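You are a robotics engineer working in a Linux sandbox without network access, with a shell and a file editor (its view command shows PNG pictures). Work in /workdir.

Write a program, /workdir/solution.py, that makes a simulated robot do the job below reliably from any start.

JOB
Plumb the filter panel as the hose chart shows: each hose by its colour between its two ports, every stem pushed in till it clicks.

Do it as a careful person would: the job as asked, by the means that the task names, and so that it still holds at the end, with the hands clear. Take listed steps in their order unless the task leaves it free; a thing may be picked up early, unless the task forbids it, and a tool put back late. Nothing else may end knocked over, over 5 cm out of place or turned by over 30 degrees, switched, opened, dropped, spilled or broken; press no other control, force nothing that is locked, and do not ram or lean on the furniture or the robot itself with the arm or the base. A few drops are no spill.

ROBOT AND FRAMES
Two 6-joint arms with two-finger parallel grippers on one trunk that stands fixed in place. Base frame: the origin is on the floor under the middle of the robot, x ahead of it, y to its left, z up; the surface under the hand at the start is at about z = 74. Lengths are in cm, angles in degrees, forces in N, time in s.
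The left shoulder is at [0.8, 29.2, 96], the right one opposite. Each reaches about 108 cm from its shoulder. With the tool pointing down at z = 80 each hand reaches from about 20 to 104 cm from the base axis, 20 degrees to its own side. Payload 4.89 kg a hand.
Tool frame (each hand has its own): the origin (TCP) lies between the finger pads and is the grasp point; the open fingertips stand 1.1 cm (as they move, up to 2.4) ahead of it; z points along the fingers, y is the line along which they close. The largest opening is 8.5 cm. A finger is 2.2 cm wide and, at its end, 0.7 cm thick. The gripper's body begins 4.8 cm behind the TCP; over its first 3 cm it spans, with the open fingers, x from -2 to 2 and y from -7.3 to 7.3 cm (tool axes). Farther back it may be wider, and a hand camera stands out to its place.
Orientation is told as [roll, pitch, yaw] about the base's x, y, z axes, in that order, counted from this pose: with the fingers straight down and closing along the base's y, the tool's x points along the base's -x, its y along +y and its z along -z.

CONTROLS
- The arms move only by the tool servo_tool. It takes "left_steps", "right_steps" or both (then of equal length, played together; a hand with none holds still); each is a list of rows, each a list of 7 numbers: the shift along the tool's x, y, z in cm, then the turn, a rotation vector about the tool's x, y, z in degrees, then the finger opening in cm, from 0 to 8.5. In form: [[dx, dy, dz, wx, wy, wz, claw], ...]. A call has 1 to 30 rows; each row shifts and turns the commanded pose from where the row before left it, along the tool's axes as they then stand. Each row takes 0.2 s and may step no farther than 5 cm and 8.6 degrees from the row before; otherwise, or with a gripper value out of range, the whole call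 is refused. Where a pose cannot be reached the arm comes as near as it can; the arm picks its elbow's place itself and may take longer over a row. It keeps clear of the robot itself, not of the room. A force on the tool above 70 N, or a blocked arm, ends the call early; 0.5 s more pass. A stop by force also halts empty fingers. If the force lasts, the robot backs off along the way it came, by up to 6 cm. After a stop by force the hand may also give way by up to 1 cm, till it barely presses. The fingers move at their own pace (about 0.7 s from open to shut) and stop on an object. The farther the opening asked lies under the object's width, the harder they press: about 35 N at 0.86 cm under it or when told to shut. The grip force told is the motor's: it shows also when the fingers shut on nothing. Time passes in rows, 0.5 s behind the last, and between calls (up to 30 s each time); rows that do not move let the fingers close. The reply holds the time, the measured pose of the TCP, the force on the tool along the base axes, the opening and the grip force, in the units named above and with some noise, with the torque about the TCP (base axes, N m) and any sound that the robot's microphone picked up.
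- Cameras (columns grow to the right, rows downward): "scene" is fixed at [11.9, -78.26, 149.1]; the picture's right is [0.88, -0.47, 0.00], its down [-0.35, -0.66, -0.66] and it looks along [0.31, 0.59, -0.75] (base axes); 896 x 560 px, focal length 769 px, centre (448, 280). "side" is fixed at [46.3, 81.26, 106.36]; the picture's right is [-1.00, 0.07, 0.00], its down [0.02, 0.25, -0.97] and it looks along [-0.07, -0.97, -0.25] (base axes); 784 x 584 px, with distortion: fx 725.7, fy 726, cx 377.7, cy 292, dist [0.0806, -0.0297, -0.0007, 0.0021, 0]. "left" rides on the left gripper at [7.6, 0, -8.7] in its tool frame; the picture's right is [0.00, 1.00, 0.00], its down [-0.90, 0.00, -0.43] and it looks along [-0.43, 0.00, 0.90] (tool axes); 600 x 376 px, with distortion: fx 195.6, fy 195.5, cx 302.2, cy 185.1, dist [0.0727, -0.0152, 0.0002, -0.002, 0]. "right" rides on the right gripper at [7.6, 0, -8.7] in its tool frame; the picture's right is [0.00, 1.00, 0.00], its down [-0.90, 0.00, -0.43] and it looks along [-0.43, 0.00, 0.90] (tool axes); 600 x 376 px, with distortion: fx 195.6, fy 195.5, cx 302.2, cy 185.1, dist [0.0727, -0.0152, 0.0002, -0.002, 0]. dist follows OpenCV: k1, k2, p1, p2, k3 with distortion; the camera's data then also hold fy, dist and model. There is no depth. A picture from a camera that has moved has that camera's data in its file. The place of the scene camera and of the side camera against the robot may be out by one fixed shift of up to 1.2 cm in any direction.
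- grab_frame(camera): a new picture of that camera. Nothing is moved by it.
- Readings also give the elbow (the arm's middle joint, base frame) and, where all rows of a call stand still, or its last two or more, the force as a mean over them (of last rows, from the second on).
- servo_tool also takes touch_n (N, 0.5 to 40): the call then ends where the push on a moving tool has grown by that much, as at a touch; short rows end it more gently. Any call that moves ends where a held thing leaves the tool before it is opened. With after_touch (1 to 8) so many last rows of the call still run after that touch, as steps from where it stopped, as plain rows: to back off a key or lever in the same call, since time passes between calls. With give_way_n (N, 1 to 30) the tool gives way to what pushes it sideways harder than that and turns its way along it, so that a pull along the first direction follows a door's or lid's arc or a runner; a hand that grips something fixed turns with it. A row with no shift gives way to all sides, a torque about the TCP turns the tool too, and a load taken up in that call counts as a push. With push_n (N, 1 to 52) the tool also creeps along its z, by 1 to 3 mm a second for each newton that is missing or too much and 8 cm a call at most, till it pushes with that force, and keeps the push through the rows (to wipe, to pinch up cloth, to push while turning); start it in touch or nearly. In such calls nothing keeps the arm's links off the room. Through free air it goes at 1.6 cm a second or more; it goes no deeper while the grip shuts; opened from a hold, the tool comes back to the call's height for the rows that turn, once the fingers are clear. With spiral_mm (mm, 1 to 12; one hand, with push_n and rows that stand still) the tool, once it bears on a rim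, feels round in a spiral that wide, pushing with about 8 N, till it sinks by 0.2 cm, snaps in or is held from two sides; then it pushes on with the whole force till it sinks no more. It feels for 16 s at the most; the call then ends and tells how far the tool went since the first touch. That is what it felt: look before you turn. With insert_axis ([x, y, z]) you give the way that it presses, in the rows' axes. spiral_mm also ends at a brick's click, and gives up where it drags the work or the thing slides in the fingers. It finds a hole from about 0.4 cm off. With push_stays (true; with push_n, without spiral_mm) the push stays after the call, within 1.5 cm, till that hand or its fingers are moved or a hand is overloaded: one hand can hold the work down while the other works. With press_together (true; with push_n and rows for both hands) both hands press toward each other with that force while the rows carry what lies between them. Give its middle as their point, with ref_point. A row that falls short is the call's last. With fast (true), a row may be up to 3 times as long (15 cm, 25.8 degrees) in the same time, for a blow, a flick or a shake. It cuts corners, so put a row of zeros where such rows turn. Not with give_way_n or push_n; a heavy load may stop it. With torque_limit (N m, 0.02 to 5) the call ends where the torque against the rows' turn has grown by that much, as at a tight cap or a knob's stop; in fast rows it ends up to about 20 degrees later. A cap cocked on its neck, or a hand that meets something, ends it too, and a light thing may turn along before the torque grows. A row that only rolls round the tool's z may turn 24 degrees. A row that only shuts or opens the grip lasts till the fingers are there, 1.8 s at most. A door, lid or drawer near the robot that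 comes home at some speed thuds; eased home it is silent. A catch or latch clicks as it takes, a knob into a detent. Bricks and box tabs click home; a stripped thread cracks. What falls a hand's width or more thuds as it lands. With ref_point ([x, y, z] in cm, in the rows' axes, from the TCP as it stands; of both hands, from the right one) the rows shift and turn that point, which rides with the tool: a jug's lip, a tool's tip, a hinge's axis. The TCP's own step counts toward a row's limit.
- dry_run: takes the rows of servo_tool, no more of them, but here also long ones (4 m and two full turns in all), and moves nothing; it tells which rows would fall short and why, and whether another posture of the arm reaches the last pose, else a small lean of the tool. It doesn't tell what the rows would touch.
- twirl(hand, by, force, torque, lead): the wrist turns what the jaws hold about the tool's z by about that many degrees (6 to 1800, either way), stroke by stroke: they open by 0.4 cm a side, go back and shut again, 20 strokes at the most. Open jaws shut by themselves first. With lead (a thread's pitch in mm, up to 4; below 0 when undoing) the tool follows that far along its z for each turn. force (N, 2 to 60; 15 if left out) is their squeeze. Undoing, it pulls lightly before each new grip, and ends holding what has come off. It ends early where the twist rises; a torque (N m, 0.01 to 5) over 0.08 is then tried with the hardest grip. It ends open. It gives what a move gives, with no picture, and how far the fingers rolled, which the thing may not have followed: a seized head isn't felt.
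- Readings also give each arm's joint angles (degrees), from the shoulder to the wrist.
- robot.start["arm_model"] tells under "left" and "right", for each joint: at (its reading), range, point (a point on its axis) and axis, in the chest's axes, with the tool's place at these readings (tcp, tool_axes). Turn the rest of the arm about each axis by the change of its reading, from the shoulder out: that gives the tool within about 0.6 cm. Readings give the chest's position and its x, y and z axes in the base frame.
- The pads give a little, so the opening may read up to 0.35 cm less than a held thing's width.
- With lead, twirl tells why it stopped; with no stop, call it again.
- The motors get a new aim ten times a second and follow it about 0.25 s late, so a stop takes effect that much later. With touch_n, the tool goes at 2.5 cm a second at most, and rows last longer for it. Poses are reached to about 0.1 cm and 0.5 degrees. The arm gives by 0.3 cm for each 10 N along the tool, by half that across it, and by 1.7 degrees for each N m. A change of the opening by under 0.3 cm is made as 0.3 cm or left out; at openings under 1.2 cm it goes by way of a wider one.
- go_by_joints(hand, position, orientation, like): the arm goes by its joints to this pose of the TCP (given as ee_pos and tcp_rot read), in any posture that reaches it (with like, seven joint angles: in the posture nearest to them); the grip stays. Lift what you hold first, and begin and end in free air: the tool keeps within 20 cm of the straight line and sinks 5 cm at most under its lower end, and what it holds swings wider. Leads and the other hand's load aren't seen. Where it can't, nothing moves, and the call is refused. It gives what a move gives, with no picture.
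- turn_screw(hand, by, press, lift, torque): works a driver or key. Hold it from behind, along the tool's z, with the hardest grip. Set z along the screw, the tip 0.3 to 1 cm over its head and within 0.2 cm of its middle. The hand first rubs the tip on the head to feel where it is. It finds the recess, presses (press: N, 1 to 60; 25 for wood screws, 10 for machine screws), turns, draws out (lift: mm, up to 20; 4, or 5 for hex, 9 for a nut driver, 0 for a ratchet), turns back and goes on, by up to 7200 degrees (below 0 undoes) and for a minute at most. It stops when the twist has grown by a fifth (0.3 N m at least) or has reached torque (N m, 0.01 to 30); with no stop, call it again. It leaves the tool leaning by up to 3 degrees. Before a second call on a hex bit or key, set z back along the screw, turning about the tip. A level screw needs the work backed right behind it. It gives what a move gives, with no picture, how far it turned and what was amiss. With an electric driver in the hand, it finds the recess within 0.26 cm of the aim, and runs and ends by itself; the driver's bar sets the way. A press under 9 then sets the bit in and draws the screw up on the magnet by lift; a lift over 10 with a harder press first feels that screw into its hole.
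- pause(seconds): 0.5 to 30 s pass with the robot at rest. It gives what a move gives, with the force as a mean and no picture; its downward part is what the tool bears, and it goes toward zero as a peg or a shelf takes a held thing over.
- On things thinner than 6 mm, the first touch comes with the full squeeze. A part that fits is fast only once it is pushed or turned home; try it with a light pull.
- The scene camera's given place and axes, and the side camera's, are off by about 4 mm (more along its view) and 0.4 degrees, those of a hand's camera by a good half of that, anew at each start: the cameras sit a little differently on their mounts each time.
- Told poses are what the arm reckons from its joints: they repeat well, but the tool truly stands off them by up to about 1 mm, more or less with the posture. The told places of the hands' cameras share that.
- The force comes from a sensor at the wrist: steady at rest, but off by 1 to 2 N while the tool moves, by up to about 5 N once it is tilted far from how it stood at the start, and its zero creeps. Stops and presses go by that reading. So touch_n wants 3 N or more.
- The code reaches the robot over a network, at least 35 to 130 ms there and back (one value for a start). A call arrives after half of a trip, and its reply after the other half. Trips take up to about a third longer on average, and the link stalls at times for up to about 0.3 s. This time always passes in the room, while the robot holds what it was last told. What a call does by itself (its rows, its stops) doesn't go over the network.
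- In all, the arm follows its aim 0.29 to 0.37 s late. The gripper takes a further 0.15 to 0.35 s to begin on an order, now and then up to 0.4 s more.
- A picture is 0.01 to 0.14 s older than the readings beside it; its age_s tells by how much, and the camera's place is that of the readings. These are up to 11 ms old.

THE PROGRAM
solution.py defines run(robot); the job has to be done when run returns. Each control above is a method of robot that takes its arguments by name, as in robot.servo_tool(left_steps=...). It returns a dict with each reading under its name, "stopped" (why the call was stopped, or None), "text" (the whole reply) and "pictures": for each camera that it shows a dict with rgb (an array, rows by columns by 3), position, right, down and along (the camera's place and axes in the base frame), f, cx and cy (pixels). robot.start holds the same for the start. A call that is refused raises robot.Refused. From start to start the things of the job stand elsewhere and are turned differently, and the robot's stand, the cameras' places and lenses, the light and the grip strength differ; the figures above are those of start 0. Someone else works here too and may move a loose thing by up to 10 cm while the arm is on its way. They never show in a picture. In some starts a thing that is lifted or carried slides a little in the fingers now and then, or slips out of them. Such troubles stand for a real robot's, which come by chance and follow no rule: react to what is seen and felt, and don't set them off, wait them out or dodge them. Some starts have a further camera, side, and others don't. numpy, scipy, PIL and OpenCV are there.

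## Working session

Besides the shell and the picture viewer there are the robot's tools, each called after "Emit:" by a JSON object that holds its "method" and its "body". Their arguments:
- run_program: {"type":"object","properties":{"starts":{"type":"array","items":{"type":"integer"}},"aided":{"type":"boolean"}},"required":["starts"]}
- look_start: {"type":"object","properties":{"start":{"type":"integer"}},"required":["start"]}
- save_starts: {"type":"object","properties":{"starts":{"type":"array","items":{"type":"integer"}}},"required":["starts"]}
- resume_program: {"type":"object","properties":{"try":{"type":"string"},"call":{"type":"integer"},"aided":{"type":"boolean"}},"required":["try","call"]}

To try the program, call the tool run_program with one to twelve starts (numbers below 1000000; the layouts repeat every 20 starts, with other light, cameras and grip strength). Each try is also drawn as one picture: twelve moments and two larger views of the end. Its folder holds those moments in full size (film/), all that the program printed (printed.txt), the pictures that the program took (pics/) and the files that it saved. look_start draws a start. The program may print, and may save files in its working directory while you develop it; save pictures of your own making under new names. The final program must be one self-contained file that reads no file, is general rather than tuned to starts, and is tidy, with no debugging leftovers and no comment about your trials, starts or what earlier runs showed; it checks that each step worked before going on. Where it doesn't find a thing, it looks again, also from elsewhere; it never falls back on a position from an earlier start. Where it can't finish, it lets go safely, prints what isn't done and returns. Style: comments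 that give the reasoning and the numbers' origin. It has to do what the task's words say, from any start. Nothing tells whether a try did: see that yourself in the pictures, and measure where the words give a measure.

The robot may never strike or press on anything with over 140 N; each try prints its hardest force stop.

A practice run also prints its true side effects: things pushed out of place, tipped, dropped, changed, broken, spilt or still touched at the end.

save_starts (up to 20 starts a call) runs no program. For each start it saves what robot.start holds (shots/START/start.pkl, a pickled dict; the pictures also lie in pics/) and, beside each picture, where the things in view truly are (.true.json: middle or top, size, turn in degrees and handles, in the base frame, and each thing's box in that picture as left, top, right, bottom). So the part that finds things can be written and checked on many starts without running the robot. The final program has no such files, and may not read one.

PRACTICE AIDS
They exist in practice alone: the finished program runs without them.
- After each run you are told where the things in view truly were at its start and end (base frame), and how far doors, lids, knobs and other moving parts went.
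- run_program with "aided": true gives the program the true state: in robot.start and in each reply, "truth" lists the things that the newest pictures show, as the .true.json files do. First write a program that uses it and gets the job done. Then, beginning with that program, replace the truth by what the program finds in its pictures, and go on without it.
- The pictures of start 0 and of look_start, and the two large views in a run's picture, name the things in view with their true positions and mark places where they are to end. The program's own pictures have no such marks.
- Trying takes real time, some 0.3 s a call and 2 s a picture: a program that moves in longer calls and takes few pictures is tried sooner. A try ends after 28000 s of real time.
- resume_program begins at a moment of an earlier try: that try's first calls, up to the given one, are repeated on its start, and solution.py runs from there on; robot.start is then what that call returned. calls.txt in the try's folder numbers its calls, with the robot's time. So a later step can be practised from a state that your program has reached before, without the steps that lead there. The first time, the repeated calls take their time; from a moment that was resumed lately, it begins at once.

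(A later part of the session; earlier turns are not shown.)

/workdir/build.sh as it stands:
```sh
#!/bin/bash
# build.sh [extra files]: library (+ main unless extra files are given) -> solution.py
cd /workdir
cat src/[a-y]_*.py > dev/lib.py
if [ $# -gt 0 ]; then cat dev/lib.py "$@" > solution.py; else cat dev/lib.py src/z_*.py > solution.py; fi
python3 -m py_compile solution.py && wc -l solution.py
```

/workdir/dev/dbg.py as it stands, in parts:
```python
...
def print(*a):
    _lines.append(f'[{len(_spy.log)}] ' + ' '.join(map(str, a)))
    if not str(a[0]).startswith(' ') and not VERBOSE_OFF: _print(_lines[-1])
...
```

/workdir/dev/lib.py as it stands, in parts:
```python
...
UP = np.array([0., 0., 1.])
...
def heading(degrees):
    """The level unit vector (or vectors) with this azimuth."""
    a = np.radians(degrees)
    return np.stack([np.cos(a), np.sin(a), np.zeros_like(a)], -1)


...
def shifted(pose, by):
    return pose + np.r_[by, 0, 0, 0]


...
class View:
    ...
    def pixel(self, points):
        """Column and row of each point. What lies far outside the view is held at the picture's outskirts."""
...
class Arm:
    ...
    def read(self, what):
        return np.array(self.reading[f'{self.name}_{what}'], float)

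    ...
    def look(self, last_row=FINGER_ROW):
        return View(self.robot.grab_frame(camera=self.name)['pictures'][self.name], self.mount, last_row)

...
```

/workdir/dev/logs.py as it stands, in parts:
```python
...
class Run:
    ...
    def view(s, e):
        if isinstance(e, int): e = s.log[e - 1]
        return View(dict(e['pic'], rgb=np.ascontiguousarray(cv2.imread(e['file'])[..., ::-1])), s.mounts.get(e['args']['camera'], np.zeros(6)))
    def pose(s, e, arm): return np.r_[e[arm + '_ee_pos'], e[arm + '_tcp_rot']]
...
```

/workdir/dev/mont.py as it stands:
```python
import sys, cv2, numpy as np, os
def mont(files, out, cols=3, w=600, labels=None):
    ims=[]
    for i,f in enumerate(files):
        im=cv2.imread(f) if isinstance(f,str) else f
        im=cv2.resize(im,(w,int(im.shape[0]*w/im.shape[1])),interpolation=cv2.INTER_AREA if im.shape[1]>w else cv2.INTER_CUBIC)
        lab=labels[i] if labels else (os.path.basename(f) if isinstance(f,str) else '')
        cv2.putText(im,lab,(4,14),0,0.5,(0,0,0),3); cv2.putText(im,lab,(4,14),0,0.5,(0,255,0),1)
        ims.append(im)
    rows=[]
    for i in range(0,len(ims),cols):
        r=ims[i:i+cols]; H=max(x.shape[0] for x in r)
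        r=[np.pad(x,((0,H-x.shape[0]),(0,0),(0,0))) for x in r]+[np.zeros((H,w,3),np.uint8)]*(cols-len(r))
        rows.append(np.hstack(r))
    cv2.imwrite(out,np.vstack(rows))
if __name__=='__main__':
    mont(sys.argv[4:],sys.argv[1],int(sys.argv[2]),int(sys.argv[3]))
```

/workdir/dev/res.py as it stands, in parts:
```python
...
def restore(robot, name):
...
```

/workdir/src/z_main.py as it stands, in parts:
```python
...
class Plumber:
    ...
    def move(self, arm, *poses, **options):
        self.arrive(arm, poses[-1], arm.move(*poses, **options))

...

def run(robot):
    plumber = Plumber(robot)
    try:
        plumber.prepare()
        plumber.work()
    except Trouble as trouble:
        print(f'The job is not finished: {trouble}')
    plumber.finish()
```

```bash
cd /workdir/dev && python3 seats.py 034_start5 034_start1; for k in 5 1; do grep -v -E '\]    (lean|rim|feel|bore|panel|cands|push|pick|found)' ../runs/034_start$k/lines.txt | grep -v -E 'lean|hanging|final|second' | cut -c1-200; done
```

```text
034_start5 grip 31.5 clicks 14 t 1219.5
  53 l A (-0.0 +1.1 -0.1 90°)
 183 r B (-0.1 +0.1 -0.1 10°) (-0.2 +0.2 +0.1 5°) r[-0.25 33.] f[-0.38 -0.9 -1.54] !189 the plug does not go into SEDIMENT OUT
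 262 l A (+0.2 +0.5 -0.0 90°)
 295 l A (-0.2 -0.1 +0.0 90°) (-0.2 +0.1 -0.1 1°) r[-0.3 33.] f[0.46 0.29 -0.37] r[-0.31 40.] f[-0.36 -0.82 -1.51] !309 the plug does not go into CARBON OUT
 359 l A (-0.3 -0.1 -0.0 90°) (-0.4 +0.0 -0.0 0°) r[-0.44 33.] f[-0.83 -0.21 -0.56] r[-0.99 26.] !371 the plug does not go into CARBON OUT
 421 l A (-0.3 -0.1 +0.1 90°) (-0.3 +0.1 -0.1 1°) r[-0.41 33.] f[-0.24 -0.86 -1.56] !430 the plug does not go into CARBON OUT
034_start1 grip 41.4 clicks 14 t 1051.9
  53 l A (+0.2 +1.3 -0.1 90°)
 153 l A (+0.3 +0.6 -0.0 90°)
 260 l A (+0.2 +0.6 -0.0 85°)
 293 l A (-0.0 -0.1 -0.0 90°) (-0.1 +0.1 -0.0 2°) r[-0.03 33.] f[0.16 -0.04 -1.1] p[0.03 0.01 -1.63]* !316 the hanging plug cannot be reached
 393 l A (-)
 458 r B (-0.1 +0.1 -0.1 7°) (+0.0 +0.1 +0.0 2°) r[-0.05 33.] f[0.47 -0.16 -0.61] r[-0.07 40.] f[0.06 -0. -1.09] p[0.07 -0.03 -1.61]*
 529 r B (-0.2 +0.3 -0.1 11°) (-0.2 +0.2 -0.1 3°) r[-0.19 33.] f[0.43 0.2 -0.9] r[-0.02 40.] f[0.05 -0.01 -1.09] p[0.07 0.05 -1.63]*
 666 r B (-) (-) r[-0.37 33.] f[0.32 -0.12 -0.88] r[-0.12 40.] f[0.12 -0.06 -1.07] p[0.03 0.01 -1.6]*
[28]  ## red hose FEED - SEDIMENT IN True 39
[46]  survey 1 [('red', 2, 0.0), ('yellow', 2, 0.0), ('yellow', 2, 1.0), ('yellow', 2, 1.0)]
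[46]  shift left red [41.5 22.5 74.8] 0.7 75 3.0 0
[57]    lay [13.  34.2 -4.3] [ 0. 15. 94.]
[61]  ## red hose FEED - SEDIMENT IN True 82
[79]  survey 1 [('red', 2, 0.0), ('yellow', 2, 1.0), ('yellow', 2, 1.0), ('yellow', 2, 0.9)]
[79]  first 4 25 left [62.  23.1 74.8] 3.0 FEED -11 1.0 33.0
[101]  ## red hose FEED - SEDIMENT IN True 135
[126]  ## yellow hose SEDIMENT OUT - CARBON IN True 175
[145]  survey 1 [('yellow', 2, 0.0), ('yellow', 2, 0.9), ('yellow', 2, 1.0)]
[145]  first 3 35 left [47.  20.6 74.9] 3.0 CARBON IN 49 -1.0 33.0
[167]  ## yellow hose SEDIMENT OUT - CARBON IN True 231
[189] yellow hose SEDIMENT OUT - CARBON IN: the plug does not go into SEDIMENT OUT
[194]  ## yellow hose SEDIMENT OUT - CARBON IN False 312
[209]    review FEED True -0.07523250845677865
[209]    review SEDIMENT IN True -0.17580529587597482
[209]    review SEDIMENT OUT False None
[209]    review CARBON IN True -0.09603516350581742
[209]  ## yellow hose SEDIMENT OUT - CARBON IN True 330
[235]  ## yellow hose CARBON OUT - PUMP IN True 388
[255]  survey 1 [('yellow', 2, 0.8), ('yellow', 2, 1.0)]
[255]  shift left yellow [72.9  9.6 74.8] 0.7 55 3.0 4
[266]    lay [-2.7 34.8 -4.4] [ 0. 35. 91.]
[270]  ## yellow hose CARBON OUT - PUMP IN True 431
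[288]  survey 1 [('yellow', 2, 0.0), ('yellow', 2, 0.0)]
[288]  first 2 39 left [72.8 18.8 74.8] 3.0 CARBON OUT 50 1.0 33.0
[309] yellow hose CARBON OUT - PUMP IN: the plug does not go into CARBON OUT
[313]    lay [18.9 35.2 -4.7] [ 0. 57. 94.]
[319]  ## yellow hose CARBON OUT - PUMP IN False 519
[334]    review FEED True -0.15802028835213378
[334]    review SEDIMENT IN True -0.09632818021835021
[334]    review SEDIMENT OUT True -0.10716005403935469
[334]    review CARBON IN True -0.06868774713794323
[334]    review CARBON OUT False None
[334]    review PUMP IN False None
[334]  ## yellow hose CARBON OUT - PUMP IN True 535
[352]  survey 1 [('yellow', 2, 0.0), ('yellow', 2, 0.0)]
[352]  first 2 44 left [63.4 23.6 74.8] 3.0 CARBON OUT 20 -1.0 33.0
[371] yellow hose CARBON OUT - PUMP IN: the plug does not go into CARBON OUT
[375]    lay [ 8.9 35.1 -4.7] [-0. 57. 92.]
[381]  ## yellow hose CARBON OUT - PUMP IN False 611
[396]    review FEED True -0.19811682483519633
[396]    review SEDIMENT IN True -0.09959277859515225
[396]    review SEDIMENT OUT True -0.12820278491041392
[396]    review CARBON IN True -0.030085400878931523
[396]    review CARBON OUT False None
[396]    review PUMP IN False None
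[396]  ## yellow hose CARBON OUT - PUMP IN True 627
[414]  survey 1 [('yellow', 2, 0.0), ('yellow', 2, 0.0)]
[414]  first 2 44 left [62.4 23.2 74.8] 3.0 CARBON OUT 50 1.0 33.0
[430] yellow hose CARBON OUT - PUMP IN: the plug does not go into CARBON OUT
[434]    lay [19.1 29.  -4.7] [-0. 57. 97.]
[440]  ## yellow hose CARBON OUT - PUMP IN False 698
[455]    review FEED True -0.1951718126065316
[455]    review SEDIMENT IN True -0.11072389435817342
[455]    review SEDIMENT OUT True -0.08521692807568115
[455]    review CARBON IN True -0.004266735044623715
[455]    review CARBON OUT False None
[455]    review PUMP IN False None
[455]  ## yellow hose CARBON OUT - PUMP IN True 714
[473]  survey 1 [('yellow', 2, 0.0), ('yellow', 2, 0.0)]
[473]  first 2 49 left [69.1 17.9 74.7] 3.0 CARBON OUT 50 1.0 33.0
[495]  ## yellow hose CARBON OUT - PUMP IN True 766
[520]  ## yellow hose PUMP OUT - MEMBRANE IN True 810
[538]  survey 1 [('yellow', 2, 0.0)]
[538]  first 1 52 left [44.  22.3 74.9] 2.2 MEMBRANE IN 50 -1.0 33.0
[560]  ## yellow hose PUMP OUT - MEMBRANE IN True 860
[590]  ## blue hose PURE - METER IN True 917
[608]  survey -1 [('blue', 2, 0.0), ('blue', 2, 0.0), ('black', 2, 0.0)]
[608]  first 3 31 right [ 54.9 -38.   74.8] 3.0 METER IN 65 -1.0 33.0
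[629]  ## blue hose PURE - METER IN True 968
[653]  ## blue hose METER OUT - TANK True 1006
[671]  survey -1 [('blue', 2, 0.0), ('black', 2, 0.0)]
[671]  first 2 25 right [ 41.1 -36.3  74.7] 3.0 TANK 80 1.0 33.0
[692]  ## blue hose METER OUT - TANK True 1060
[718]  ## black hose WASTE - DRAIN True 1104
[736]  survey -1 [('black', 2, 0.0)]
[736]  first 1 30 right [ 61.7 -41.1  74.7] 3.0 DRAIN 65 1.0 33.0
[757]  ## black hose WASTE - DRAIN True 1154
[783]  ## None False 1196
[798]    review FEED True -0.09691500279981824
[798]    review SEDIMENT IN True -0.23650469621368586
[798]    review SEDIMENT OUT True -0.12613986733474292
[798]    review CARBON IN True -0.05897457491039404
[798]    review CARBON OUT True -0.2534227676790266
[798]    review PUMP IN True -0.15666474031380062
[798]    review PUMP OUT True -0.07484280321452275
[798]    review MEMBRANE IN True -0.08496427781973637
[798]    review PURE True 0.025343411028075025
[798]    review METER IN True -0.16233847889107267
[798]    review METER OUT True -0.05072528880870664
[798]    review TANK True -0.3021667264080321
[798]    review WASTE True -0.41833166529850985
[798]    review DRAIN True -0.28925806296376777
[28]  ## red hose FEED - SEDIMENT IN True 37
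[46]  survey 1 [('red', 2, 0.0), ('yellow', 2, 1.0), ('yellow', 2, 1.0), ('yellow', 2, 1.0)]
[46]  shift left red [36.  14.1 74.7] 0.7 75 3.0 0
[57]    lay [19.  34.3 -4.3] [-0. 15. 81.]
[61]  ## red hose FEED - SEDIMENT IN True 83
[79]  survey 1 [('red', 2, 0.0), ('yellow', 2, 1.0), ('yellow', 2, 1.0), ('yellow', 2, 1.0)]
[79]  first 4 24 left [71.3 26.1 74.7] 3.0 FEED 52 -1.0 33.0
[101]  ## red hose FEED - SEDIMENT IN True 133
[128]  ## yellow hose SEDIMENT OUT - CARBON IN True 184
[146]  survey 1 [('yellow', 2, 1.0), ('yellow', 2, 1.0), ('yellow', 2, 1.0)]
[146]  shift left yellow [42.3 25.8 74.7] 0.7 55 3.0 4
[157]    lay [15.1 34.8 -4.4] [ 0. 35. 80.]
[161]  ## yellow hose SEDIMENT OUT - CARBON IN True 226
[179]  survey 1 [('yellow', 2, 0.0), ('yellow', 2, 1.0), ('yellow', 2, 1.0)]
[179]  first 3 42 left [72.9 25.5 74.7] 3.0 CARBON IN 36 -1.0 33.0
[201]  ## yellow hose SEDIMENT OUT - CARBON IN True 277
[233]  ## yellow hose CARBON OUT - PUMP IN True 334
[253]  survey 1 [('yellow', 2, 0.8), ('yellow', 2, 1.0)]
[253]  shift left yellow [47.9 31.8 74.7] 0.7 55 3.0 4
[264]    lay [15.1 34.9 -4.4] [ 0. 35. 83.]
[268]  ## yellow hose CARBON OUT - PUMP IN True 378
[286]  survey 1 [('yellow', 2, 0.0), ('yellow', 2, 1.0)]
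[286]  first 2 37 left [77.7 25.4 74.7] 3.0 CARBON OUT 37 1.0 33.0
[308]  ## yellow hose CARBON OUT - PUMP IN True 426
[318]  ## yellow hose CARBON OUT - PUMP IN False 442
[333]    review FEED True -0.21405774911588082
[333]    review SEDIMENT IN True -0.26254272844713
[333]    review SEDIMENT OUT True -0.2506312307303773
[333]    review CARBON IN True -0.14316119954857243
[333]    review CARBON OUT True -0.334133960597228
[333]    review PUMP IN False None
[333]  ## yellow hose CARBON OUT - PUMP IN True 458
[369]  ## yellow hose PUMP OUT - MEMBRANE IN True 536
[387]  survey 1 [('yellow', 2, 0.9)]
[387]  shift left yellow [54.3 31.3 74.3] 0.3 90 2.2 4
[397]    lay [ 5.2 42.7 -4.6] [   0.    0. -109.]
[401]  ## yellow hose PUMP OUT - MEMBRANE IN True 579
[419]  survey 1 [('yellow', 2, 0.0)]
[419]  first 1 36 left [61.2 27.4 74.8] 3.0 MEMBRANE IN 37 -1.0 33.0
[443]  ## yellow hose PUMP OUT - MEMBRANE IN True 638
[475]  ## blue hose PURE - METER IN True 699
[493]  survey -1 [('blue', 2, 0.0), ('blue', 2, 0.0), ('black', 2, 0.0)]
[493]  first 3 29 right [ 42.  -31.1  74.7] 3.0 METER IN 52 -1.0 33.0
[515]  ## blue hose PURE - METER IN True 753
[546]  ## blue hose METER OUT - TANK True 815
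[564]  survey -1 [('blue', 2, 0.0), ('black', 2, 0.0)]
[564]  first 2 24 right [ 46.7 -33.   74.7] 3.0 TANK 67 1.0 33.0
[586]  ## blue hose METER OUT - TANK True 875
[613]  ## black hose WASTE - DRAIN True 918
[631]  survey -1 [('black', 2, 0.0)]
[631]  first 1 30 right [ 62.1 -33.3  74.7] 3.0 DRAIN 67 1.0 33.0
[652]  ## black hose WASTE - DRAIN True 968
[683]  ## None False 1028
[698]    review FEED True -0.0008269404429626093
[698]    review SEDIMENT IN True 0.003500695568362744
[698]    review SEDIMENT OUT True -0.06086654350552578
[698]    review CARBON IN True -0.26479982022216575
[698]    review CARBON OUT True -0.18365991103713952
[698]    review PUMP IN True -0.0761119069507572
[698]    review PUMP OUT True -0.03240505739654509
[698]    review MEMBRANE IN True -0.13803578180061038
[698]    review PURE True 0.013313125143227467
[698]    review METER IN True -0.11314494376195228
[698]    review METER OUT True -0.08096913014355778
[698]    review TANK True -0.23216204614065816
[698]    review WASTE True -0.4383611993370806
[698]    review DRAIN True -0.32487178239880166
```

```bash
cd /workdir/dev && awk -F'[][]' '$2>=160 && $2<=500' ../runs/034_start5/lines.txt | grep -v -E 'review|cands|survey|lean' | cut -c1-200; python3 seats.py -a 034_start5
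```

```text
[161]    feel [ 0.1   0.07 -1.12] : it sank and bears again, or is
[165]    push [ 0.06  0.06 -1.67] snap
[167]  ## yellow hose SEDIMENT OUT - CARBON IN True 231
[176]  hanging right 2 0.55 [59.79 -5.87 79.76]
[176]    panel 2 0.26 [ 0.06 -0.08 -0.    0.26]
[176]  second 9 [ -0. -44. 153.] 45.0
[180]  final [59.79 -5.84 79.69] [-0.15  0.12 -0.98]
[185]    panel 3 0.38 [ 0.    0.06 -0.    0.16]
[185]    bore True True
[187]    rim [-0.25 33.  ] [ 3. -1.  1.]
[189]    feel [-0.38 -0.9  -1.54] ): it sank and bears again, or i
[189] yellow hose SEDIMENT OUT - CARBON IN: the plug does not go into SEDIMENT OUT
[194]  ## yellow hose SEDIMENT OUT - CARBON IN False 312
[197]    found 0.76 [ 52.25 -10.31  81.29   5.14]
[209]    panel 37 0.5 [-0.01 -0.07 -0.   -0.25]
[209]  ## yellow hose SEDIMENT OUT - CARBON IN True 330
[216]  hanging right 2 0.51 [59.69 -5.87 79.95]
[216]    panel 1 0.0 [ 0.08 -0.02  0.    0.01]
[216]  second 12 [ -3. -42. 155.] 44.999999999999986
[220]  final [59.65 -5.86 79.92] [-0.14  0.12 -0.98]
[225]    panel 3 0.41 [-0.05  0.09 -0.    0.18]
[225]    bore True True
[227]    rim [-0.1 33. ] [ 4. -1.  0.]
[229]    feel [ 0.11 -0.02 -1.12] ): it sank and bears again, or i
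[233]    push [ 0.04  0.12 -1.73] snap
[235]  ## yellow hose CARBON OUT - PUMP IN True 388
[255]  shift left yellow [72.9  9.6 74.8] 0.7 55 3.0 4
[259]    pick [73.    9.72 74.79] [-0.05 -1.    0.  ]
[266]    lay [-2.7 34.8 -4.4] [ 0. 35. 91.]
[270]  ## yellow hose CARBON OUT - PUMP IN True 431
[288]  first 2 39 left [72.8 18.8 74.8] 3.0 CARBON OUT 50 1.0 33.0
[292]    pick [72.82 18.82 74.79] [ 0.09 -1.    0.  ]
[300]    panel 3 0.74 [-0.18  0.03 -0.   -0.12]
[300]    bore True True
[302]    rim [-0.3 33. ] [-0.  1.  1.]
[304]    feel [ 0.46  0.29 -0.37] 
[307]    rim [-0.31 40.  ] [-1. -0.  0.]
[309]    feel [-0.36 -0.82 -1.51] : it sank and bears again, or is
[309] yellow hose CARBON OUT - PUMP IN: the plug does not go into CARBON OUT
[313]    lay [18.9 35.2 -4.7] [ 0. 57. 94.]
[319]  ## yellow hose CARBON OUT - PUMP IN False 519
[322]    found 0.7 [ 52.29 -10.41  81.29   4.74]
[334]    panel 33 0.52 [ 0.08 -0.05 -0.   -0.17]
[334]  ## yellow hose CARBON OUT - PUMP IN True 535
[352]  first 2 44 left [63.4 23.6 74.8] 3.0 CARBON OUT 20 -1.0 33.0
[356]    pick [63.41 23.63 74.79] [ 0.01 -1.    0.  ]
[364]    panel 3 0.48 [-0.06  0.07 -0.    0.21]
[364]    bore True True
[366]    rim [-0.44 33.  ] [-1. -0. -0.]
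[368]    feel [-0.83 -0.21 -0.56] : it sank and bears again, or is
[371]    rim [-0.99 26.  ] [-2.  0.  0.]
[371] yellow hose CARBON OUT - PUMP IN: the plug does not go into CARBON OUT
[375]    lay [ 8.9 35.1 -4.7] [-0. 57. 92.]
[381]  ## yellow hose CARBON OUT - PUMP IN False 611
[384]    found 0.72 [ 52.22 -10.34  81.29   4.8 ]
[396]    panel 33 0.48 [ 0.06 -0.06 -0.   -0.25]
[396]  ## yellow hose CARBON OUT - PUMP IN True 627
[414]  first 2 44 left [62.4 23.2 74.8] 3.0 CARBON OUT 50 1.0 33.0
[418]    pick [62.4  23.26 74.79] [ 0.09 -1.    0.  ]
[426]    panel 3 0.59 [-0.05  0.08 -0.    0.2 ]
[426]    bore True True
[428]    rim [-0.41 33.  ] [-2. -0.  1.]
[430]    feel [-0.24 -0.86 -1.56] : it sank and bears again, or is
[430] yellow hose CARBON OUT - PUMP IN: the plug does not go into CARBON OUT
[434]    lay [19.1 29.  -4.7] [-0. 57. 97.]
[440]  ## yellow hose CARBON OUT - PUMP IN False 698
[443]    found 0.69 [ 52.29 -10.39  81.29   4.69]
[455]    panel 33 0.55 [ 0.06 -0.09 -0.   -0.15]
[455]  ## yellow hose CARBON OUT - PUMP IN True 714
[473]  first 2 49 left [69.1 17.9 74.7] 3.0 CARBON OUT 50 1.0 33.0
[477]    pick [69.11 17.92 74.79] [ 0.14 -0.99  0.  ]
[485]    panel 3 0.64 [-0.06  0.05 -0.    0.15]
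[485]    bore True True
[487]    rim [-0.32 33.  ] [-2.  0.  0.]
[489]    feel [ 0.14  0.04 -0.97] : it sank and bears again, or is
[493]    push [ 0.14  0.1  -1.62] snap
[495]  ## yellow hose CARBON OUT - PUMP IN True 766
034_start5 grip 31.5 clicks 14 t 1219.5
  53 l A (-0.0 +1.1 -0.1 90°)
  86 l A (-0.2 -0.1 +0.1 90°) (-0.2 +0.1 +0.0 0°) r[-0.31 33.] f[0.14 0.08 -1.11] p[0.08 -0.05 -1.64]*
 114 l B (-0.1 +0.3 -0.1 11°) (-0.2 +0.3 -0.0 3°) r[-0.27 33.] f[-0.2 -0.1 -1.04] p[0. 0. -1.59]*
 152 l A (-0.2 -0.1 +0.1 90°) (-0.2 +0.1 -0.0 0°) r[-0.25 33.] f[0.1 0.07 -1.12] p[0.06 0.06 -1.67]*
 183 r B (-0.1 +0.1 -0.1 10°) (-0.2 +0.2 +0.1 5°) r[-0.25 33.] f[-0.38 -0.9 -1.54] !189 the plug does not go into SEDIMENT OUT
 223 r B (-0.0 +0.1 -0.0 9°) (-0.0 +0.1 +0.1 2°) r[-0.1 33.] f[0.11 -0.02 -1.12] p[0.04 0.12 -1.73]*
 262 l A (+0.2 +0.5 -0.0 90°)
 295 l A (-0.2 -0.1 +0.0 90°) (-0.2 +0.1 -0.1 1°) r[-0.3 33.] f[0.46 0.29 -0.37] r[-0.31 40.] f[-0.36 -0.82 -1.51] !309 the plug does not go into CARBON OUT
 359 l A (-0.3 -0.1 -0.0 90°) (-0.4 +0.0 -0.0 0°) r[-0.44 33.] f[-0.83 -0.21 -0.56] r[-0.99 26.] !371 the plug does not go into CARBON OUT
 421 l A (-0.3 -0.1 +0.1 90°) (-0.3 +0.1 -0.1 1°) r[-0.41 33.] f[-0.24 -0.86 -1.56] !430 the plug does not go into CARBON OUT
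 480 l A (-0.2 -0.2 +0.0 90°) (-0.3 +0.1 -0.1 1°) r[-0.32 33.] f[0.14 0.04 -0.97] p[0.14 0.1 -1.62]*
 508 l B (-0.1 -0.0 +0.0 10°) (-0.1 -0.1 -0.0 2°) r[-0.23 33.] f[0.04 0.08 -1.04] p[0.02 -0.03 -1.58]*
 545 l A (-0.2 -0.0 +0.0 91°) (-0.1 +0.1 -0.1 1°) r[-0.19 33.] f[0.1 0.06 -1.11] p[0.1 0.04 -1.63]*
 576 r B (+0.1 -0.0 +0.0 10°) (+0.1 -0.0 +0.1 3°) r[-0.02 33.] f[0.12 0.01 -1.12] p[0.03 0.02 -1.83]*
 615 r A (-) (-) r[-0.03 33.] f[0.05 0.03 -1.07] p[0.09 0.1 -1.62]*
 642 r B (-) (-) r[-0.13 33.] f[0.07 0.04 -1.11] p[0.1 0.03 -1.6]*
 678 r A (+0.1 -0.1 +0.0 90°) (+0.0 -0.1 +0.1 2°) r[-0.02 33.] f[0.13 -0.03 -1.11] p[0.04 0.03 -1.6]*
 706 r B (-0.1 -0.1 +0.0 11°) (-0.1 -0.1 +0.0 0°) r[-0.2 33.] f[-0.01 0.07 -1.08] p[0.07 -0.01 -1.61]*
 743 r A (-) (-) r[-0.18 33.] f[0.07 -0.01 -1.1] p[0.01 0.06 -1.62]*
 770 r B (-) (-) r[-0.51 33.] f[0.42 0.12 -0.93] p[-0.03 -0.03 -1.61]*
```

View /workdir/runs/034_start5/film.png

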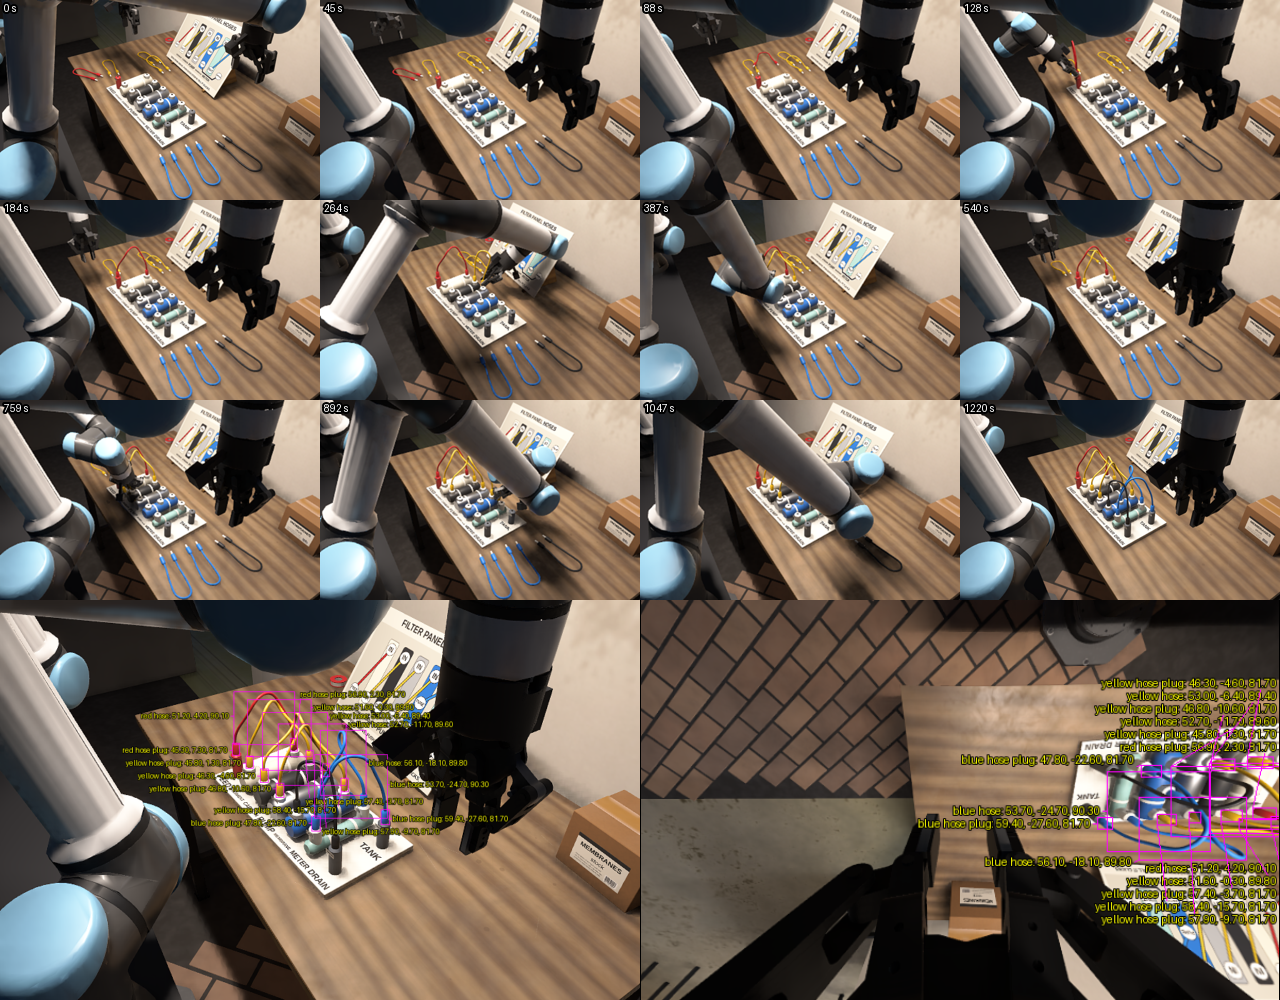

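```bash
cd /workdir/dev && cat logs.py | head -50; python3 - <<'E'
from logs import *
r=Run('034_start5')
prev=None
for e in r.log:
    if e['call']=='servo_tool' and 'spiral_mm' in e['args']:
        h='left' if 'left_steps' in e['args'] else 'right'
        print(e['n'],h[0],round(e['t']-prev['t'],1),(r.pose(e,h)-r.pose(prev,h)).round(2),e[h+'_ft_force'],e['stopped'])
    if 't' in e and e['call']=='servo_tool': prev=e
E
```

```text
from lib import *
import pickle, json, glob, time, os
from mont import mont
np.set_printoptions(linewidth=200, suppress=True, precision=2)
class Run:
    def __init__(s, name):
        s.dir = f'/workdir/runs/{name}'; s.__dict__.update(pickle.load(open(s.dir + '/log.pkl', 'rb')))
        s.P = Panel(s.panel); s.pics = [e for e in s.log if 'pic' in e]
        s.files = sorted(f for f in glob.glob(s.dir + '/pics/*.png') if not os.path.basename(f).startswith('000_'))
        for e, f in zip(s.pics, s.files): e['file'] = f
    def view(s, e):
        if isinstance(e, int): e = s.log[e - 1]
        return View(dict(e['pic'], rgb=np.ascontiguousarray(cv2.imread(e['file'])[..., ::-1])), s.mounts.get(e['args']['camera'], np.zeros(6)))
    def pose(s, e, arm): return np.r_[e[arm + '_ee_pos'], e[arm + '_tcp_rot']]
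def draw_plug(im, v, p, k=1, col=(0, 255, 0), off=(0, 0)):
    for q in (p.tip, p.middle + SHOULDER * p.axis, p.root): cv2.circle(im, tuple((((v.pixel(q) - off) + .5) * k).astype(int)), 2, col, -1)
def show(name, a=0, b=None, skip=('look_round',)):
    r = Run(name)
    for e in r.log[a - 1 if a else 0:b]:
        if any(k in e['chain'] for k in skip) or e['call']=='dry_run': continue
        if 'pic' in e: print(e['n'], e['chain'][-30:], os.path.basename(e['file']), [(t['centre'], t['tilt']) for t in e.get('truth', []) if 'plug' in t['name'] and t['centre'][2] > 75.5][:6]); continue
        h = [k for k in e['args'] if k.endswith('_steps')][0][:-6]
        o = {k: v for k, v in e['args'].items() if k in ('push_n', 'spiral_mm', 'touch_n')}
        print(e['n'], e['chain'][-30:], h[0], len(e['args'][h + '_steps']), o or '', f"t={e['t']:.1f}", r.pose(e, h), 'F', np.round(e[h + '_ft_force']), 'w', e[h + '_grip_width'], e.get('heard') or '', (e['stopped'] or '')[28:110])
if __name__ == '__main__':
    import sys; show(sys.argv[1], *map(int, sys.argv[2:]))
95 l 6.4 [ 0.14  0.12 -1.55 -0.4  -0.8   0.2 ] [-1.3, -0.1, 1.8] stopped in row 3 (left hand): it sank and bears again, or is held from two sides; the commanded pose is now the measured one
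120 l 3.6 [-0.15 -0.1  -1.46  0.3  -0.5  -0.3 ] [0.5, 0.9, 2.6] stopped in row 3 (left hand): it sank and bears again, or is held from two sides; the commanded pose is now the measured one
161 l 5.1 [ 0.01  0.07 -1.5  -0.2  -0.2   0.1 ] [-0.9, 0.2, 0.7] stopped in row 3 (left hand): it sank and bears again, or is held from two sides; the commanded pose is now the measured one
189 r 13.9 [-0.33 -0.82 -1.96 -0.7   1.5   0.3 ] [2.8, -1.4, 0.6] stopped in row 3 (right hand): it sank and bears again, or is held from two sides; the commanded pose is now the measured one
229 r 14.5 [ 0.2  -0.11 -1.49  1.1  -0.4   0.1 ] [2.1, -0.5, 1.7] stopped in row 3 (right hand): it sank and bears again, or is held from two sides; the commanded pose is now the measured one
304 l 17.5 [ 0.35  0.33 -0.83 -0.1  -0.4  -1.1 ] [-1.1, 0.1, 7.5] None
309 l 10.0 [-0.35 -0.8  -1.94 -0.2  -0.7   0.2 ] [-1.1, -1.5, 0.9] stopped in row 3 (left hand): it sank and bears again, or is held from two sides; the commanded pose is now the measured one
368 l 13.2 [-0.78 -0.17 -0.91 -0.5   0.3   0.3 ] [-1.2, 0.1, 0.5] stopped in row 3 (left hand): it sank and bears again, or is held from two sides; the commanded pose is now the measured one
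430 l 13.7 [-0.18 -0.78 -1.89 -0.6   1.9   0.  ] [-0.9, -1.1, 0.9] stopped in row 3 (left hand): it sank and bears again, or is held from two sides; the commanded pose is now the measured one
489 l 5.2 [ 0.09 -0.01 -1.41 -0.6  -0.4   0.2 ] [-1.1, -0.4, 1.3] stopped in row 3 (left hand): it sank and bears again, or is held from two sides; the commanded pose is now the measured one
514 l 5.0 [-0.04  0.01 -1.49 -0.7  -0.6   0.2 ] [-1.4, -1.3, 0.9] stopped in row 3 (left hand): it sank and bears again, or is held from two sides; the commanded pose is now the measured one
554 l 5.4 [-0.01  0.02 -1.45 -1.2  -0.8   0.5 ] [-1.2, -0.6, 0.3] stopped in row 3 (left hand): it sank and bears again, or is held from two sides; the commanded pose is now the measured one
582 r 4.9 [ 0.11 -0.05 -1.49  0.2  -0.3  -0.2 ] [2.1, -2.2, 2.6] stopped in row 3 (right hand): it sank and bears again, or is held from two sides; the commanded pose is now the measured one
624 r 5.4 [ 0.06  0.02 -1.51 -0.3  -0.3   0.1 ] [2.5, -0.5, 0.5] stopped in row 3 (right hand): it sank and bears again, or is held from two sides; the commanded pose is now the measured one
648 r 5.0 [ 0.03  0.   -1.53 -0.9  -0.8   0.5 ] [3.6, -1.9, 1.2] stopped in row 3 (right hand): it sank and bears again, or is held from two sides; the commanded pose is now the measured one
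687 r 5.3 [ 0.1  -0.02 -1.49 -0.8  -0.5   0.3 ] [2.1, -1.0, 0.9] stopped in row 3 (right hand): it sank and bears again, or is held from two sides; the commanded pose is now the measured one
712 r 5.1 [-0.03  0.11 -1.52 -0.6  -0.4   0.1 ] [1.4, -1.4, 2.4] stopped in row 3 (right hand): it sank and bears again, or is held from two sides; the commanded pose is now the measured one
752 r 5.2 [-0.02 -0.02 -1.51 -0.3  -0.3   0.1 ] [1.8, -0.8, 0.9] stopped in row 3 (right hand): it sank and bears again, or is held from two sides; the commanded pose is now the measured one
776 r 6.5 [ 0.23  0.1  -1.36  0.2  -1.7  -0.1 ] [2.6, -2.2, 3.1] stopped in row 3 (right hand): it sank and bears again, or is held from two sides; the commanded pose is now the measured one
```

```bash
cd /workdir/dev && cat res.py; ls; sed -n 296,310p ../runs/034_start5/calls.txt | cut -c1-160; python3 logs.py 034_start5 296 310
```

```text
import pickle
def restore(robot, name):
    d = pickle.load(open(f'/workdir/runs/{name}/log.pkl', 'rb'))
    class R:
        start = d['start']; Refused = robot.Refused
        def __getattr__(s, k): return getattr(robot, k)
    p = Plumber(R())
    p.room.panel, p.room.chart = Panel(d['panel']), d['chart']
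    rep = robot.servo_tool(left_steps=None) if False else robot.pause(seconds=0.5)
    for a in p.arms:
        a.mount = d['mounts'][a.name]; a.reading = rep; a.yaw = float(a.read('tcp_rot')[2])
    return p
base0.py
cal0.npy
collect.py
collect2.py
data.py
dbg.py
e1.py
e2.py
e3.py
e4.py
e5.py
e6.py
e7.py
ed.py
lib.py
logs.py
main_norun.py
mont.py
pan0.py
res.py
seats.py
sv.py
t1.py
t10.py
t11.py
t12.py
t13.py
t14.py
t15.py
t16.py
t17.py
t18.py
t19.py
t2.py
t20.py
t21.py
t22.py
t23.py
t24.py
t25.py
t26.py
t27.py
t28.py
t29.py
t3.py
t30.py
t31.py
t32.py
t33.py
t34.py
t35.py
t36.py
t37.py
t38.py
t39.py
t4.py
t40.py
t41.py
t42.py
t5.py
t6.py
t7.py
t8.py
t9.py
vis0.py
x1.py
296 455.7 s servo_tool
297 455.8 s grab_frame
298 456.0 s dry_run
299 461.0 s servo_tool
300 461.0 s grab_frame
301 462.7 s servo_tool
302 465.9 s servo_tool
303 467.1 s servo_tool
304 484.6 s servo_tool
305 486.0 s servo_tool
306 486.9 s servo_tool
307 490.4 s servo_tool
308 491.5 s servo_tool
309 501.5 s servo_tool
310 502.4 s servo_tool
296 first_end l 4  t=455.7 [72.54 21.33 85.54  0.2  57.   95.4 ] F [ 1. -0.  1.] w 1.43  
297 first_end/check_hold/look 336_left.png [([56.9, 2.3, 81.7], 2), ([45.3, 7.3, 81.7], 1), ([57.4, -3.7, 81.7], 1), ([45.8, 1.3, 81.7], 2), ([72.7, 19.0, 83.9], 90)]
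299 first_end/go l 21  t=461.0 [ 45.02  -5.91  91.78  -0.2  -33.2   49.6 ] F [-1. -0. -1.] w 1.43  
300 first_end/seat/look 339_left.png [([56.9, 2.3, 81.7], 2), ([45.3, 7.3, 81.7], 1), ([57.4, -3.7, 81.7], 1), ([45.8, 1.3, 81.7], 2), ([43.8, -2.7, 87.7], 10), ([46.1, -4.8, 89.5], 1)]
301 first_end/seat l 4  t=462.7 [ 44.48  -5.57  86.77  -0.1  -32.9   50.1 ] F [-2. -1. -1.] w 1.43  
302 first_end/seat l 16 {'touch_n': 5} t=465.9 [ 44.54  -5.52  85.6   -0.1  -32.9   50.1 ] F [-0.  1.  1.] w 1.43  ): the force on the tool changed by as much as was asked; the commanded pose now l
303 first_end/seat l 2  t=467.1 [ 45.02  -5.95  86.05  -0.1  -32.9   50.1 ] F [-2.  0. -1.] w 1.43  
304 first_end/seat l 3 {'push_n': 12, 'spiral_mm': 6} t=484.6 [ 45.37  -5.62  85.22  -0.2  -33.3   49.  ] F [-1.  0.  8.] w 1.43  
305 first_end/seat l 3  t=486.0 [ 45.34  -5.58  86.32   0.4  -33.2   48.6 ] F [-1. -1. -2.] w 1.43  
306 first_end/seat l 1  t=486.9 [ 44.56  -5.65  86.39  -0.5  -39.8   50.1 ] F [-1. -0. -2.] w 1.43  
307 first_end/seat l 17 {'touch_n': 5} t=490.4 [ 44.66  -5.55  85.11  -0.2  -40.    50.  ] F [-1. -0.  0.] w 1.43  ): the force on the tool changed by as much as was asked; the commanded pose now l
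308 first_end/seat l 2  t=491.5 [ 45.06  -6.08  85.52   0.5  -39.9   49.6 ] F [-2. -2. -2.] w 1.43  
309 first_end/seat l 3 {'push_n': 12, 'spiral_mm': 6} t=501.5 [ 44.71  -6.88  83.58   0.3  -40.6   49.8 ] F [-1. -2.  1.] w 1.41  : it sank and bears again, or is held from two sides; the commanded pose is now th
310 recover/grip l 1  t=502.4 [ 44.71  -6.88  83.58   0.3  -40.6   49.8 ] F [-2. -1. -0.] w 1.41  
```

```bash
cd /workdir && cat > dev/x2.py <<'E'
def run(robot):
    p = restore(robot, '034_start5'); a = p.arms[0]; a.opening = 0.
    home = a.pose.copy(); home[3:] = [0, -33, 50]
    s, y = heading(50.), heading(140.)
    out = []
    for i in np.arange(-3, 4):
        row = []
        for j in np.arange(-3, 4):
            top = shifted(home, 0.13 * i * s + 0.13 * j * y)
            a.move(shifted(a.pose, UP * (top[2] - a.pose[2])), top, top); idle = a.read('ft_force'); p0 = a.pose
            a.move(shifted(top, -1.2 * UP), step=0.12, touch_n=4)
            d = a.pose[:3] - top[:3]; f = a.read('ft_force') - idle
            row.append(f'{d[2]:+.2f}({(a.pose[:3] - home[:3]) @ s:+.2f},{(a.pose[:3] - home[:3]) @ y:+.2f})')
        out.append(' '.join(row))
    a.move(shifted(a.pose, UP * (top[2] - a.pose[2])), home); a.look()
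    open('o.txt', 'w').write('\n'.join(out)); print(a.reading['t'])
E
python3 - <<'E'
s=open('/workdir/src/z_main.py').read(); open('/workdir/dev/main_norun.py','w').write(s[:s.index('def run(robot)')])
E
./build.sh dev/main_norun.py dev/res.py dev/x2.py
```

```text
1626 solution.py
```

Emit:
{"method": "resume_program", "body": {"try": "034_start5", "call": 303, "aided": true}}

```text
start 5: the program ran to its end; ended at 634 s after 101 calls; force stops 0; side effects: ro yellow3 hose b is still touched; picture: runs/035_start5/film.png
truly, at the start (base frame, cm): red hose middle [35.6, 29.4, 74.4]; red hose plug middle [38.1, 20.7, 74.7], turned -154.0 degrees; red hose plug middle [41.6, 22.6, 74.7], turned -154.0 degrees; yellow hose middle [49.2, 29.3, 74.4]; yellow hose plug middle [46.1, 20.7, 74.7], turned -1.0 degrees; yellow hose plug middle [50.1, 20.2, 74.7], turned 167.0 degrees; yellow hose middle [70.7, 18.7, 75.0]; yellow hose plug middle [69.0, 10.0, 74.7], turned 0.0 degrees; yellow hose plug middle [73.0, 9.8, 74.7], turned -177.0 degrees; yellow hose middle [70.0, 27.6, 74.4]; yellow hose plug middle [68.9, 18.6, 74.7], turned 9.0 degrees; yellow hose plug middle [72.9, 19.0, 74.7], turned 2.0 degrees; blue hose middle [41.3, -45.3, 74.4]; blue hose plug middle [41.2, -36.2, 74.7], turned 8.0 degrees; blue hose plug middle [45.1, -37.0, 74.7], turned 140.0 degrees; blue hose middle [51.4, -46.3, 74.4]
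truly, at the end (base frame, cm): red hose middle [51.2, 4.2, 90.1]; red hose plug middle [56.9, 2.3, 81.7], turned 116.0 degrees; red hose plug middle [45.3, 7.3, 81.7], turned 164.0 degrees; yellow hose middle [51.6, -0.3, 89.8]; yellow hose plug middle [57.4, -3.7, 81.7], turned -139.0 degrees; yellow hose plug middle [45.8, 1.3, 81.7], turned 127.0 degrees; yellow hose middle [44.6, 31.2, 74.4]; yellow hose plug middle [44.1, 22.5, 74.8], turned 11.0 degrees; yellow hose plug middle [46.7, 22.4, 74.9], turned 29.0 degrees; yellow hose middle [44.2, -2.2, 91.5]; yellow hose plug middle [44.1, -2.3, 81.9], turned -133.0 degrees; yellow hose plug middle [46.0, -4.8, 83.7], turned -133.0 degrees; blue hose middle [41.3, -45.3, 74.4]; blue hose plug middle [41.2, -36.2, 74.7], turned 8.0 degrees; blue hose plug middle [45.1, -37.0, 74.7], turned 140.0 degrees; blue hose middle [51.4, -46.3, 74.4]
633.5
```

```bash
cd /workdir && cat runs/035_start5/o.txt; ls runs/035_start5/pics | tail -2; python3 - <<'E'
import cv2,glob
f=sorted(glob.glob('/workdir/runs/035_start5/pics/*left.png'))[-1]
im=cv2.imread(f); cv2.imwrite('/tmp/a.png',cv2.resize(im[110:250,200:400],None,fx=5,fy=5,interpolation=cv2.INTER_CUBIC))
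E
```

```text
-0.41(-0.42,-0.34) -0.41(-0.39,-0.27) -0.41(-0.40,-0.16) -0.39(-0.39,+0.03) -0.42(-0.41,+0.13) -0.42(-0.40,+0.26) -0.42(-0.41,+0.38)
-0.39(-0.24,-0.40) -0.41(-0.27,-0.30) -0.39(-0.23,-0.08) -0.43(-0.24,-0.01) -0.41(-0.32,+0.11) -0.41(-0.22,+0.28) -0.41(-0.25,+0.38)
-0.40(-0.16,-0.31) -0.40(-0.07,-0.28) -0.41(-0.21,-0.17) -0.43(-0.09,+0.04) -0.43(-0.10,+0.14) -0.42(-0.14,+0.22) -0.41(-0.17,+0.41)
-0.41(+0.04,-0.41) -0.41(+0.04,-0.24) -0.42(+0.03,-0.16) -0.42(-0.01,+0.04) -0.41(-0.04,+0.14) -0.44(-0.00,+0.23) -0.43(-0.04,+0.38)
-0.39(+0.13,-0.43) -0.42(+0.11,-0.25) -0.41(+0.08,-0.14) -0.59(+0.24,-0.05) -0.42(+0.06,+0.17) -0.40(+0.12,+0.29) -0.44(+0.12,+0.34)
-0.42(+0.20,-0.39) -0.54(+0.31,-0.17) -0.64(+0.28,-0.09) -0.59(+0.26,-0.03) -0.42(+0.21,+0.18) -0.42(+0.31,+0.26) -0.42(+0.24,+0.33)
-0.40(+0.36,-0.39) -0.46(+0.34,-0.24) -0.63(+0.40,-0.10) -0.68(+0.35,-0.06) -0.43(+0.42,+0.15) -0.41(+0.40,+0.27) -0.41(+0.38,+0.40)450_left.json
450_left.png
```

View /tmp/a.png

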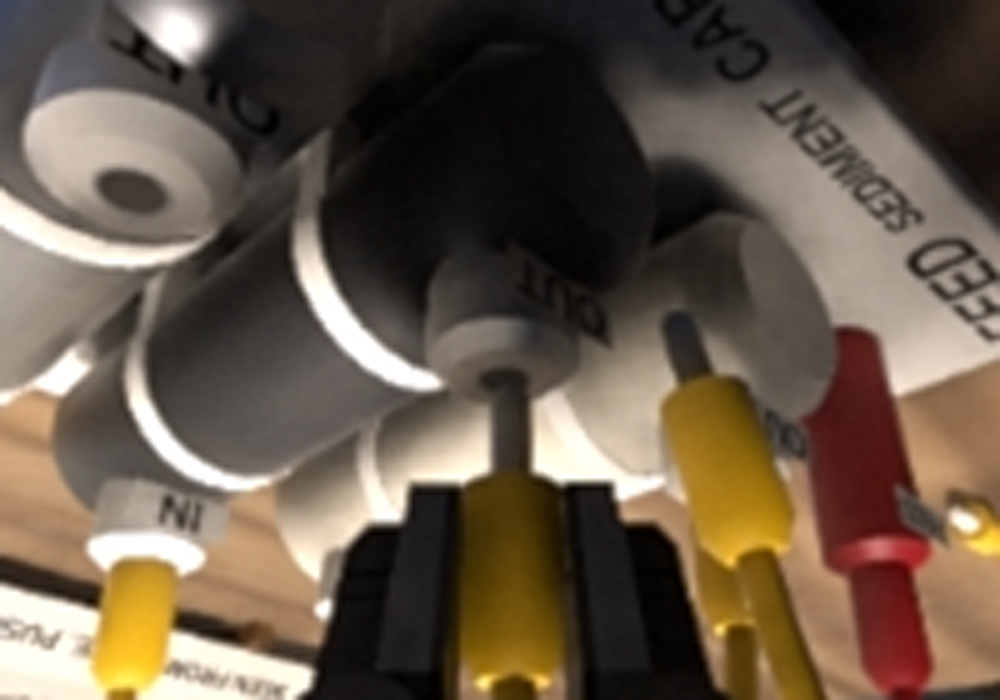

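```bash
cd /workdir/dev && awk -F'[][]' '$2>=286 && $2<=370' ../runs/034_start1/lines.txt | grep -v -E 'review|survey|lean' | cut -c1-220; grep -h bore ../runs/034_start*/lines.txt | cut -d']' -f2 | sort | uniq -c; grep -h -B1 bore ../runs/034_start*/lines.txt | grep panel | awk '{print $3}' | sort | uniq -c
```

```text
[286]  first 2 37 left [77.7 25.4 74.7] 3.0 CARBON OUT 37 1.0 33.0
[290]    pick [77.75 25.41 74.72] [-0.01 -1.    0.  ]
[298]    panel 3 0.21 [-0.06  0.09 -0.   -0.28]
[298]    bore True True
[300]    rim [-0.03 33.  ] [0. 1. 1.]
[302]    feel [ 0.16 -0.04 -1.1 ] : it sank and bears again, or is
[306]    push [ 0.03  0.01 -1.63] snap
[308]  ## yellow hose CARBON OUT - PUMP IN True 426
[316]    cands [(0.5, 0.5, [0.7, 0.5, -0.1]), (0.55, 0.62, [3.6, -1.7, -0.2]), (0.35, 0.54, [4.2, 4.3, 0.4]), (0.25, 0.52, [1.9, -5.6, 0.1])]
[316]  hanging left 2 0.55 [50.48  2.8  79.7 ]
[316]    panel 2 0.21 [ 0.01  0.02 -0.    0.09]
[316] yellow hose CARBON OUT - PUMP IN: the hanging plug cannot be reached
[318]  ## yellow hose CARBON OUT - PUMP IN False 442
[321]    found 0.66 [53.33 -4.71 81.22 -7.84]
[333]    panel 30 0.45 [ 0.02 -0.08  0.   -0.21]
[333]  ## yellow hose CARBON OUT - PUMP IN True 458
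[340]    cands [(0.13, 0.07, [0.7, 0.2, 0.3]), (0.46, 0.64, [-4.0, -0.0, 2.9]), (0.37, 0.52, [-3.8, 2.0, 0.0]), (0.35, 0.32, [-0.3, 4.5, 0.5])]
[340]  hanging left 2 0.46 [47.46  3.05 82.76]
[343]    cands [(0.0, -0.22, [-0.3, -0.3, 0.1]), (0.31, 0.5, [-3.0, 5.0, 2.6]), (0.3, 0.49, [-3.8, 2.0, -0.0]), (0.25, 0.4, [-1.2, 4.0, 3.2])]
[343]  hanging left 3 0.31 [48.44  8.03 82.52]
[347]    cands [(0.1, 0.03, [-0.3, -0.4, -0.0]), (0.29, 0.5, [-3.8, 2.0, -0.0]), (0.15, 0.34, [-3.6, 2.5, 3.6])]
[347]  hanging left 4 0.29 [47.7   5.05 79.84]
[351]    cands [(0.1, 0.05, [-0.3, -0.3, 0.2]), (0.31, 0.5, [-3.8, 2.0, -0.0])]
[351]  hanging left 5 0.31 [47.66  5.04 79.85]
[351]    panel 5 0.77 [-0.05  0.14  0.    0.25]
[351]  second 29 [ -6. -40.  -9.] 105.00000000000001
[354]    cands [(0.09, 0.03, [-0.3, -0.1, 0.2]), (0.36, 0.6, [-3.8, 2.0, -0.1])]
[354]  final [47.64  5.1  79.76] [ 0.1  -0.13 -0.99]
[359]    panel 3 0.3 [ 0.09 -0.04  0.   -0.16]
[359]    bore True True
[361]    rim [-0.02 33.  ] [0. 0. 2.]
[363]    feel [ 0.03 -0.17 -1.1 ] : it sank and bears again, or is
[367]    push [ 0.01  0.06 -1.63] snap
[369]  ## yellow hose PUMP OUT - MEMBRANE IN True 536
     32     bore True True
      4 1
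      7 2
     12 3
      7 4
      2 5
```

```bash
cd /workdir/dev && cat > t43.py <<'E'
from logs import *
import sys
r=Run(sys.argv[1]); ns=list(map(int,sys.argv[2:])); ims=[]
for n in ns:
    e=r.log[n-1]; v=r.view(e); im=cv2.resize(cv2.imread(e['file'])[:240,100:500],None,fx=2,fy=2,interpolation=cv2.INTER_CUBIC)
    for t in e.get('truth',[]):
        if 'plug' in t['name'] and t['centre'][2]>76:
            cv2.circle(im,tuple(((v.pixel(np.array(t['centre']))-[100,0]+.5)*2).astype(int)),3,(0,255,0) if t['centre'][2]>81.4 else (255,0,255),-1)
            if t['centre'][2]<81.4: print(n,t['centre'],t['tilt'])
    ims.append(im)
if len(ims)%2: ims.append(ims[0]*0)
cv2.imwrite('/tmp/a.png',np.vstack([np.hstack(ims[i:i+2]) for i in range(0,len(ims),2)]))
E
python3 - <<'E'
from logs import *
r=Run('034_start1'); print([(e['n']) for e in r.pics if 308<e['n']<356])
E
python3 t43.py 034_start1 313 316 337 340 343 347
```

```text
[312, 316, 321, 324, 327, 330, 333, 337, 340, 343, 347, 351, 354]Traceback (most recent call last):
  File "/workdir/dev/t43.py", line 5, in <module>
    e=r.log[n-1]; v=r.view(e); im=cv2.resize(cv2.imread(e['file'])[:240,100:500],None,fx=2,fy=2,interpolation=cv2.INTER_CUBIC)
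                    ~~~~~~^^^
  File "/workdir/dev/logs.py", line 13, in view
    return View(dict(e['pic'], rgb=np.ascontiguousarray(cv2.imread(e['file'])[..., ::-1])), s.mounts.get(e['args']['camera'], np.zeros(6)))
                     ~^^^^^^^
KeyError: 'pic'
```

```bash
cd /workdir/dev && python3 t43.py 034_start1 312 316 337 340 343 347
```

```text
312 [47.8, 5.1, 79.8] 11
316 [47.8, 5.1, 79.8] 11
337 [47.8, 5.1, 79.8] 11
340 [47.6, 5.1, 80.2] 9
343 [47.7, 5.1, 79.8] 11
347 [47.7, 5.1, 79.8] 11
```

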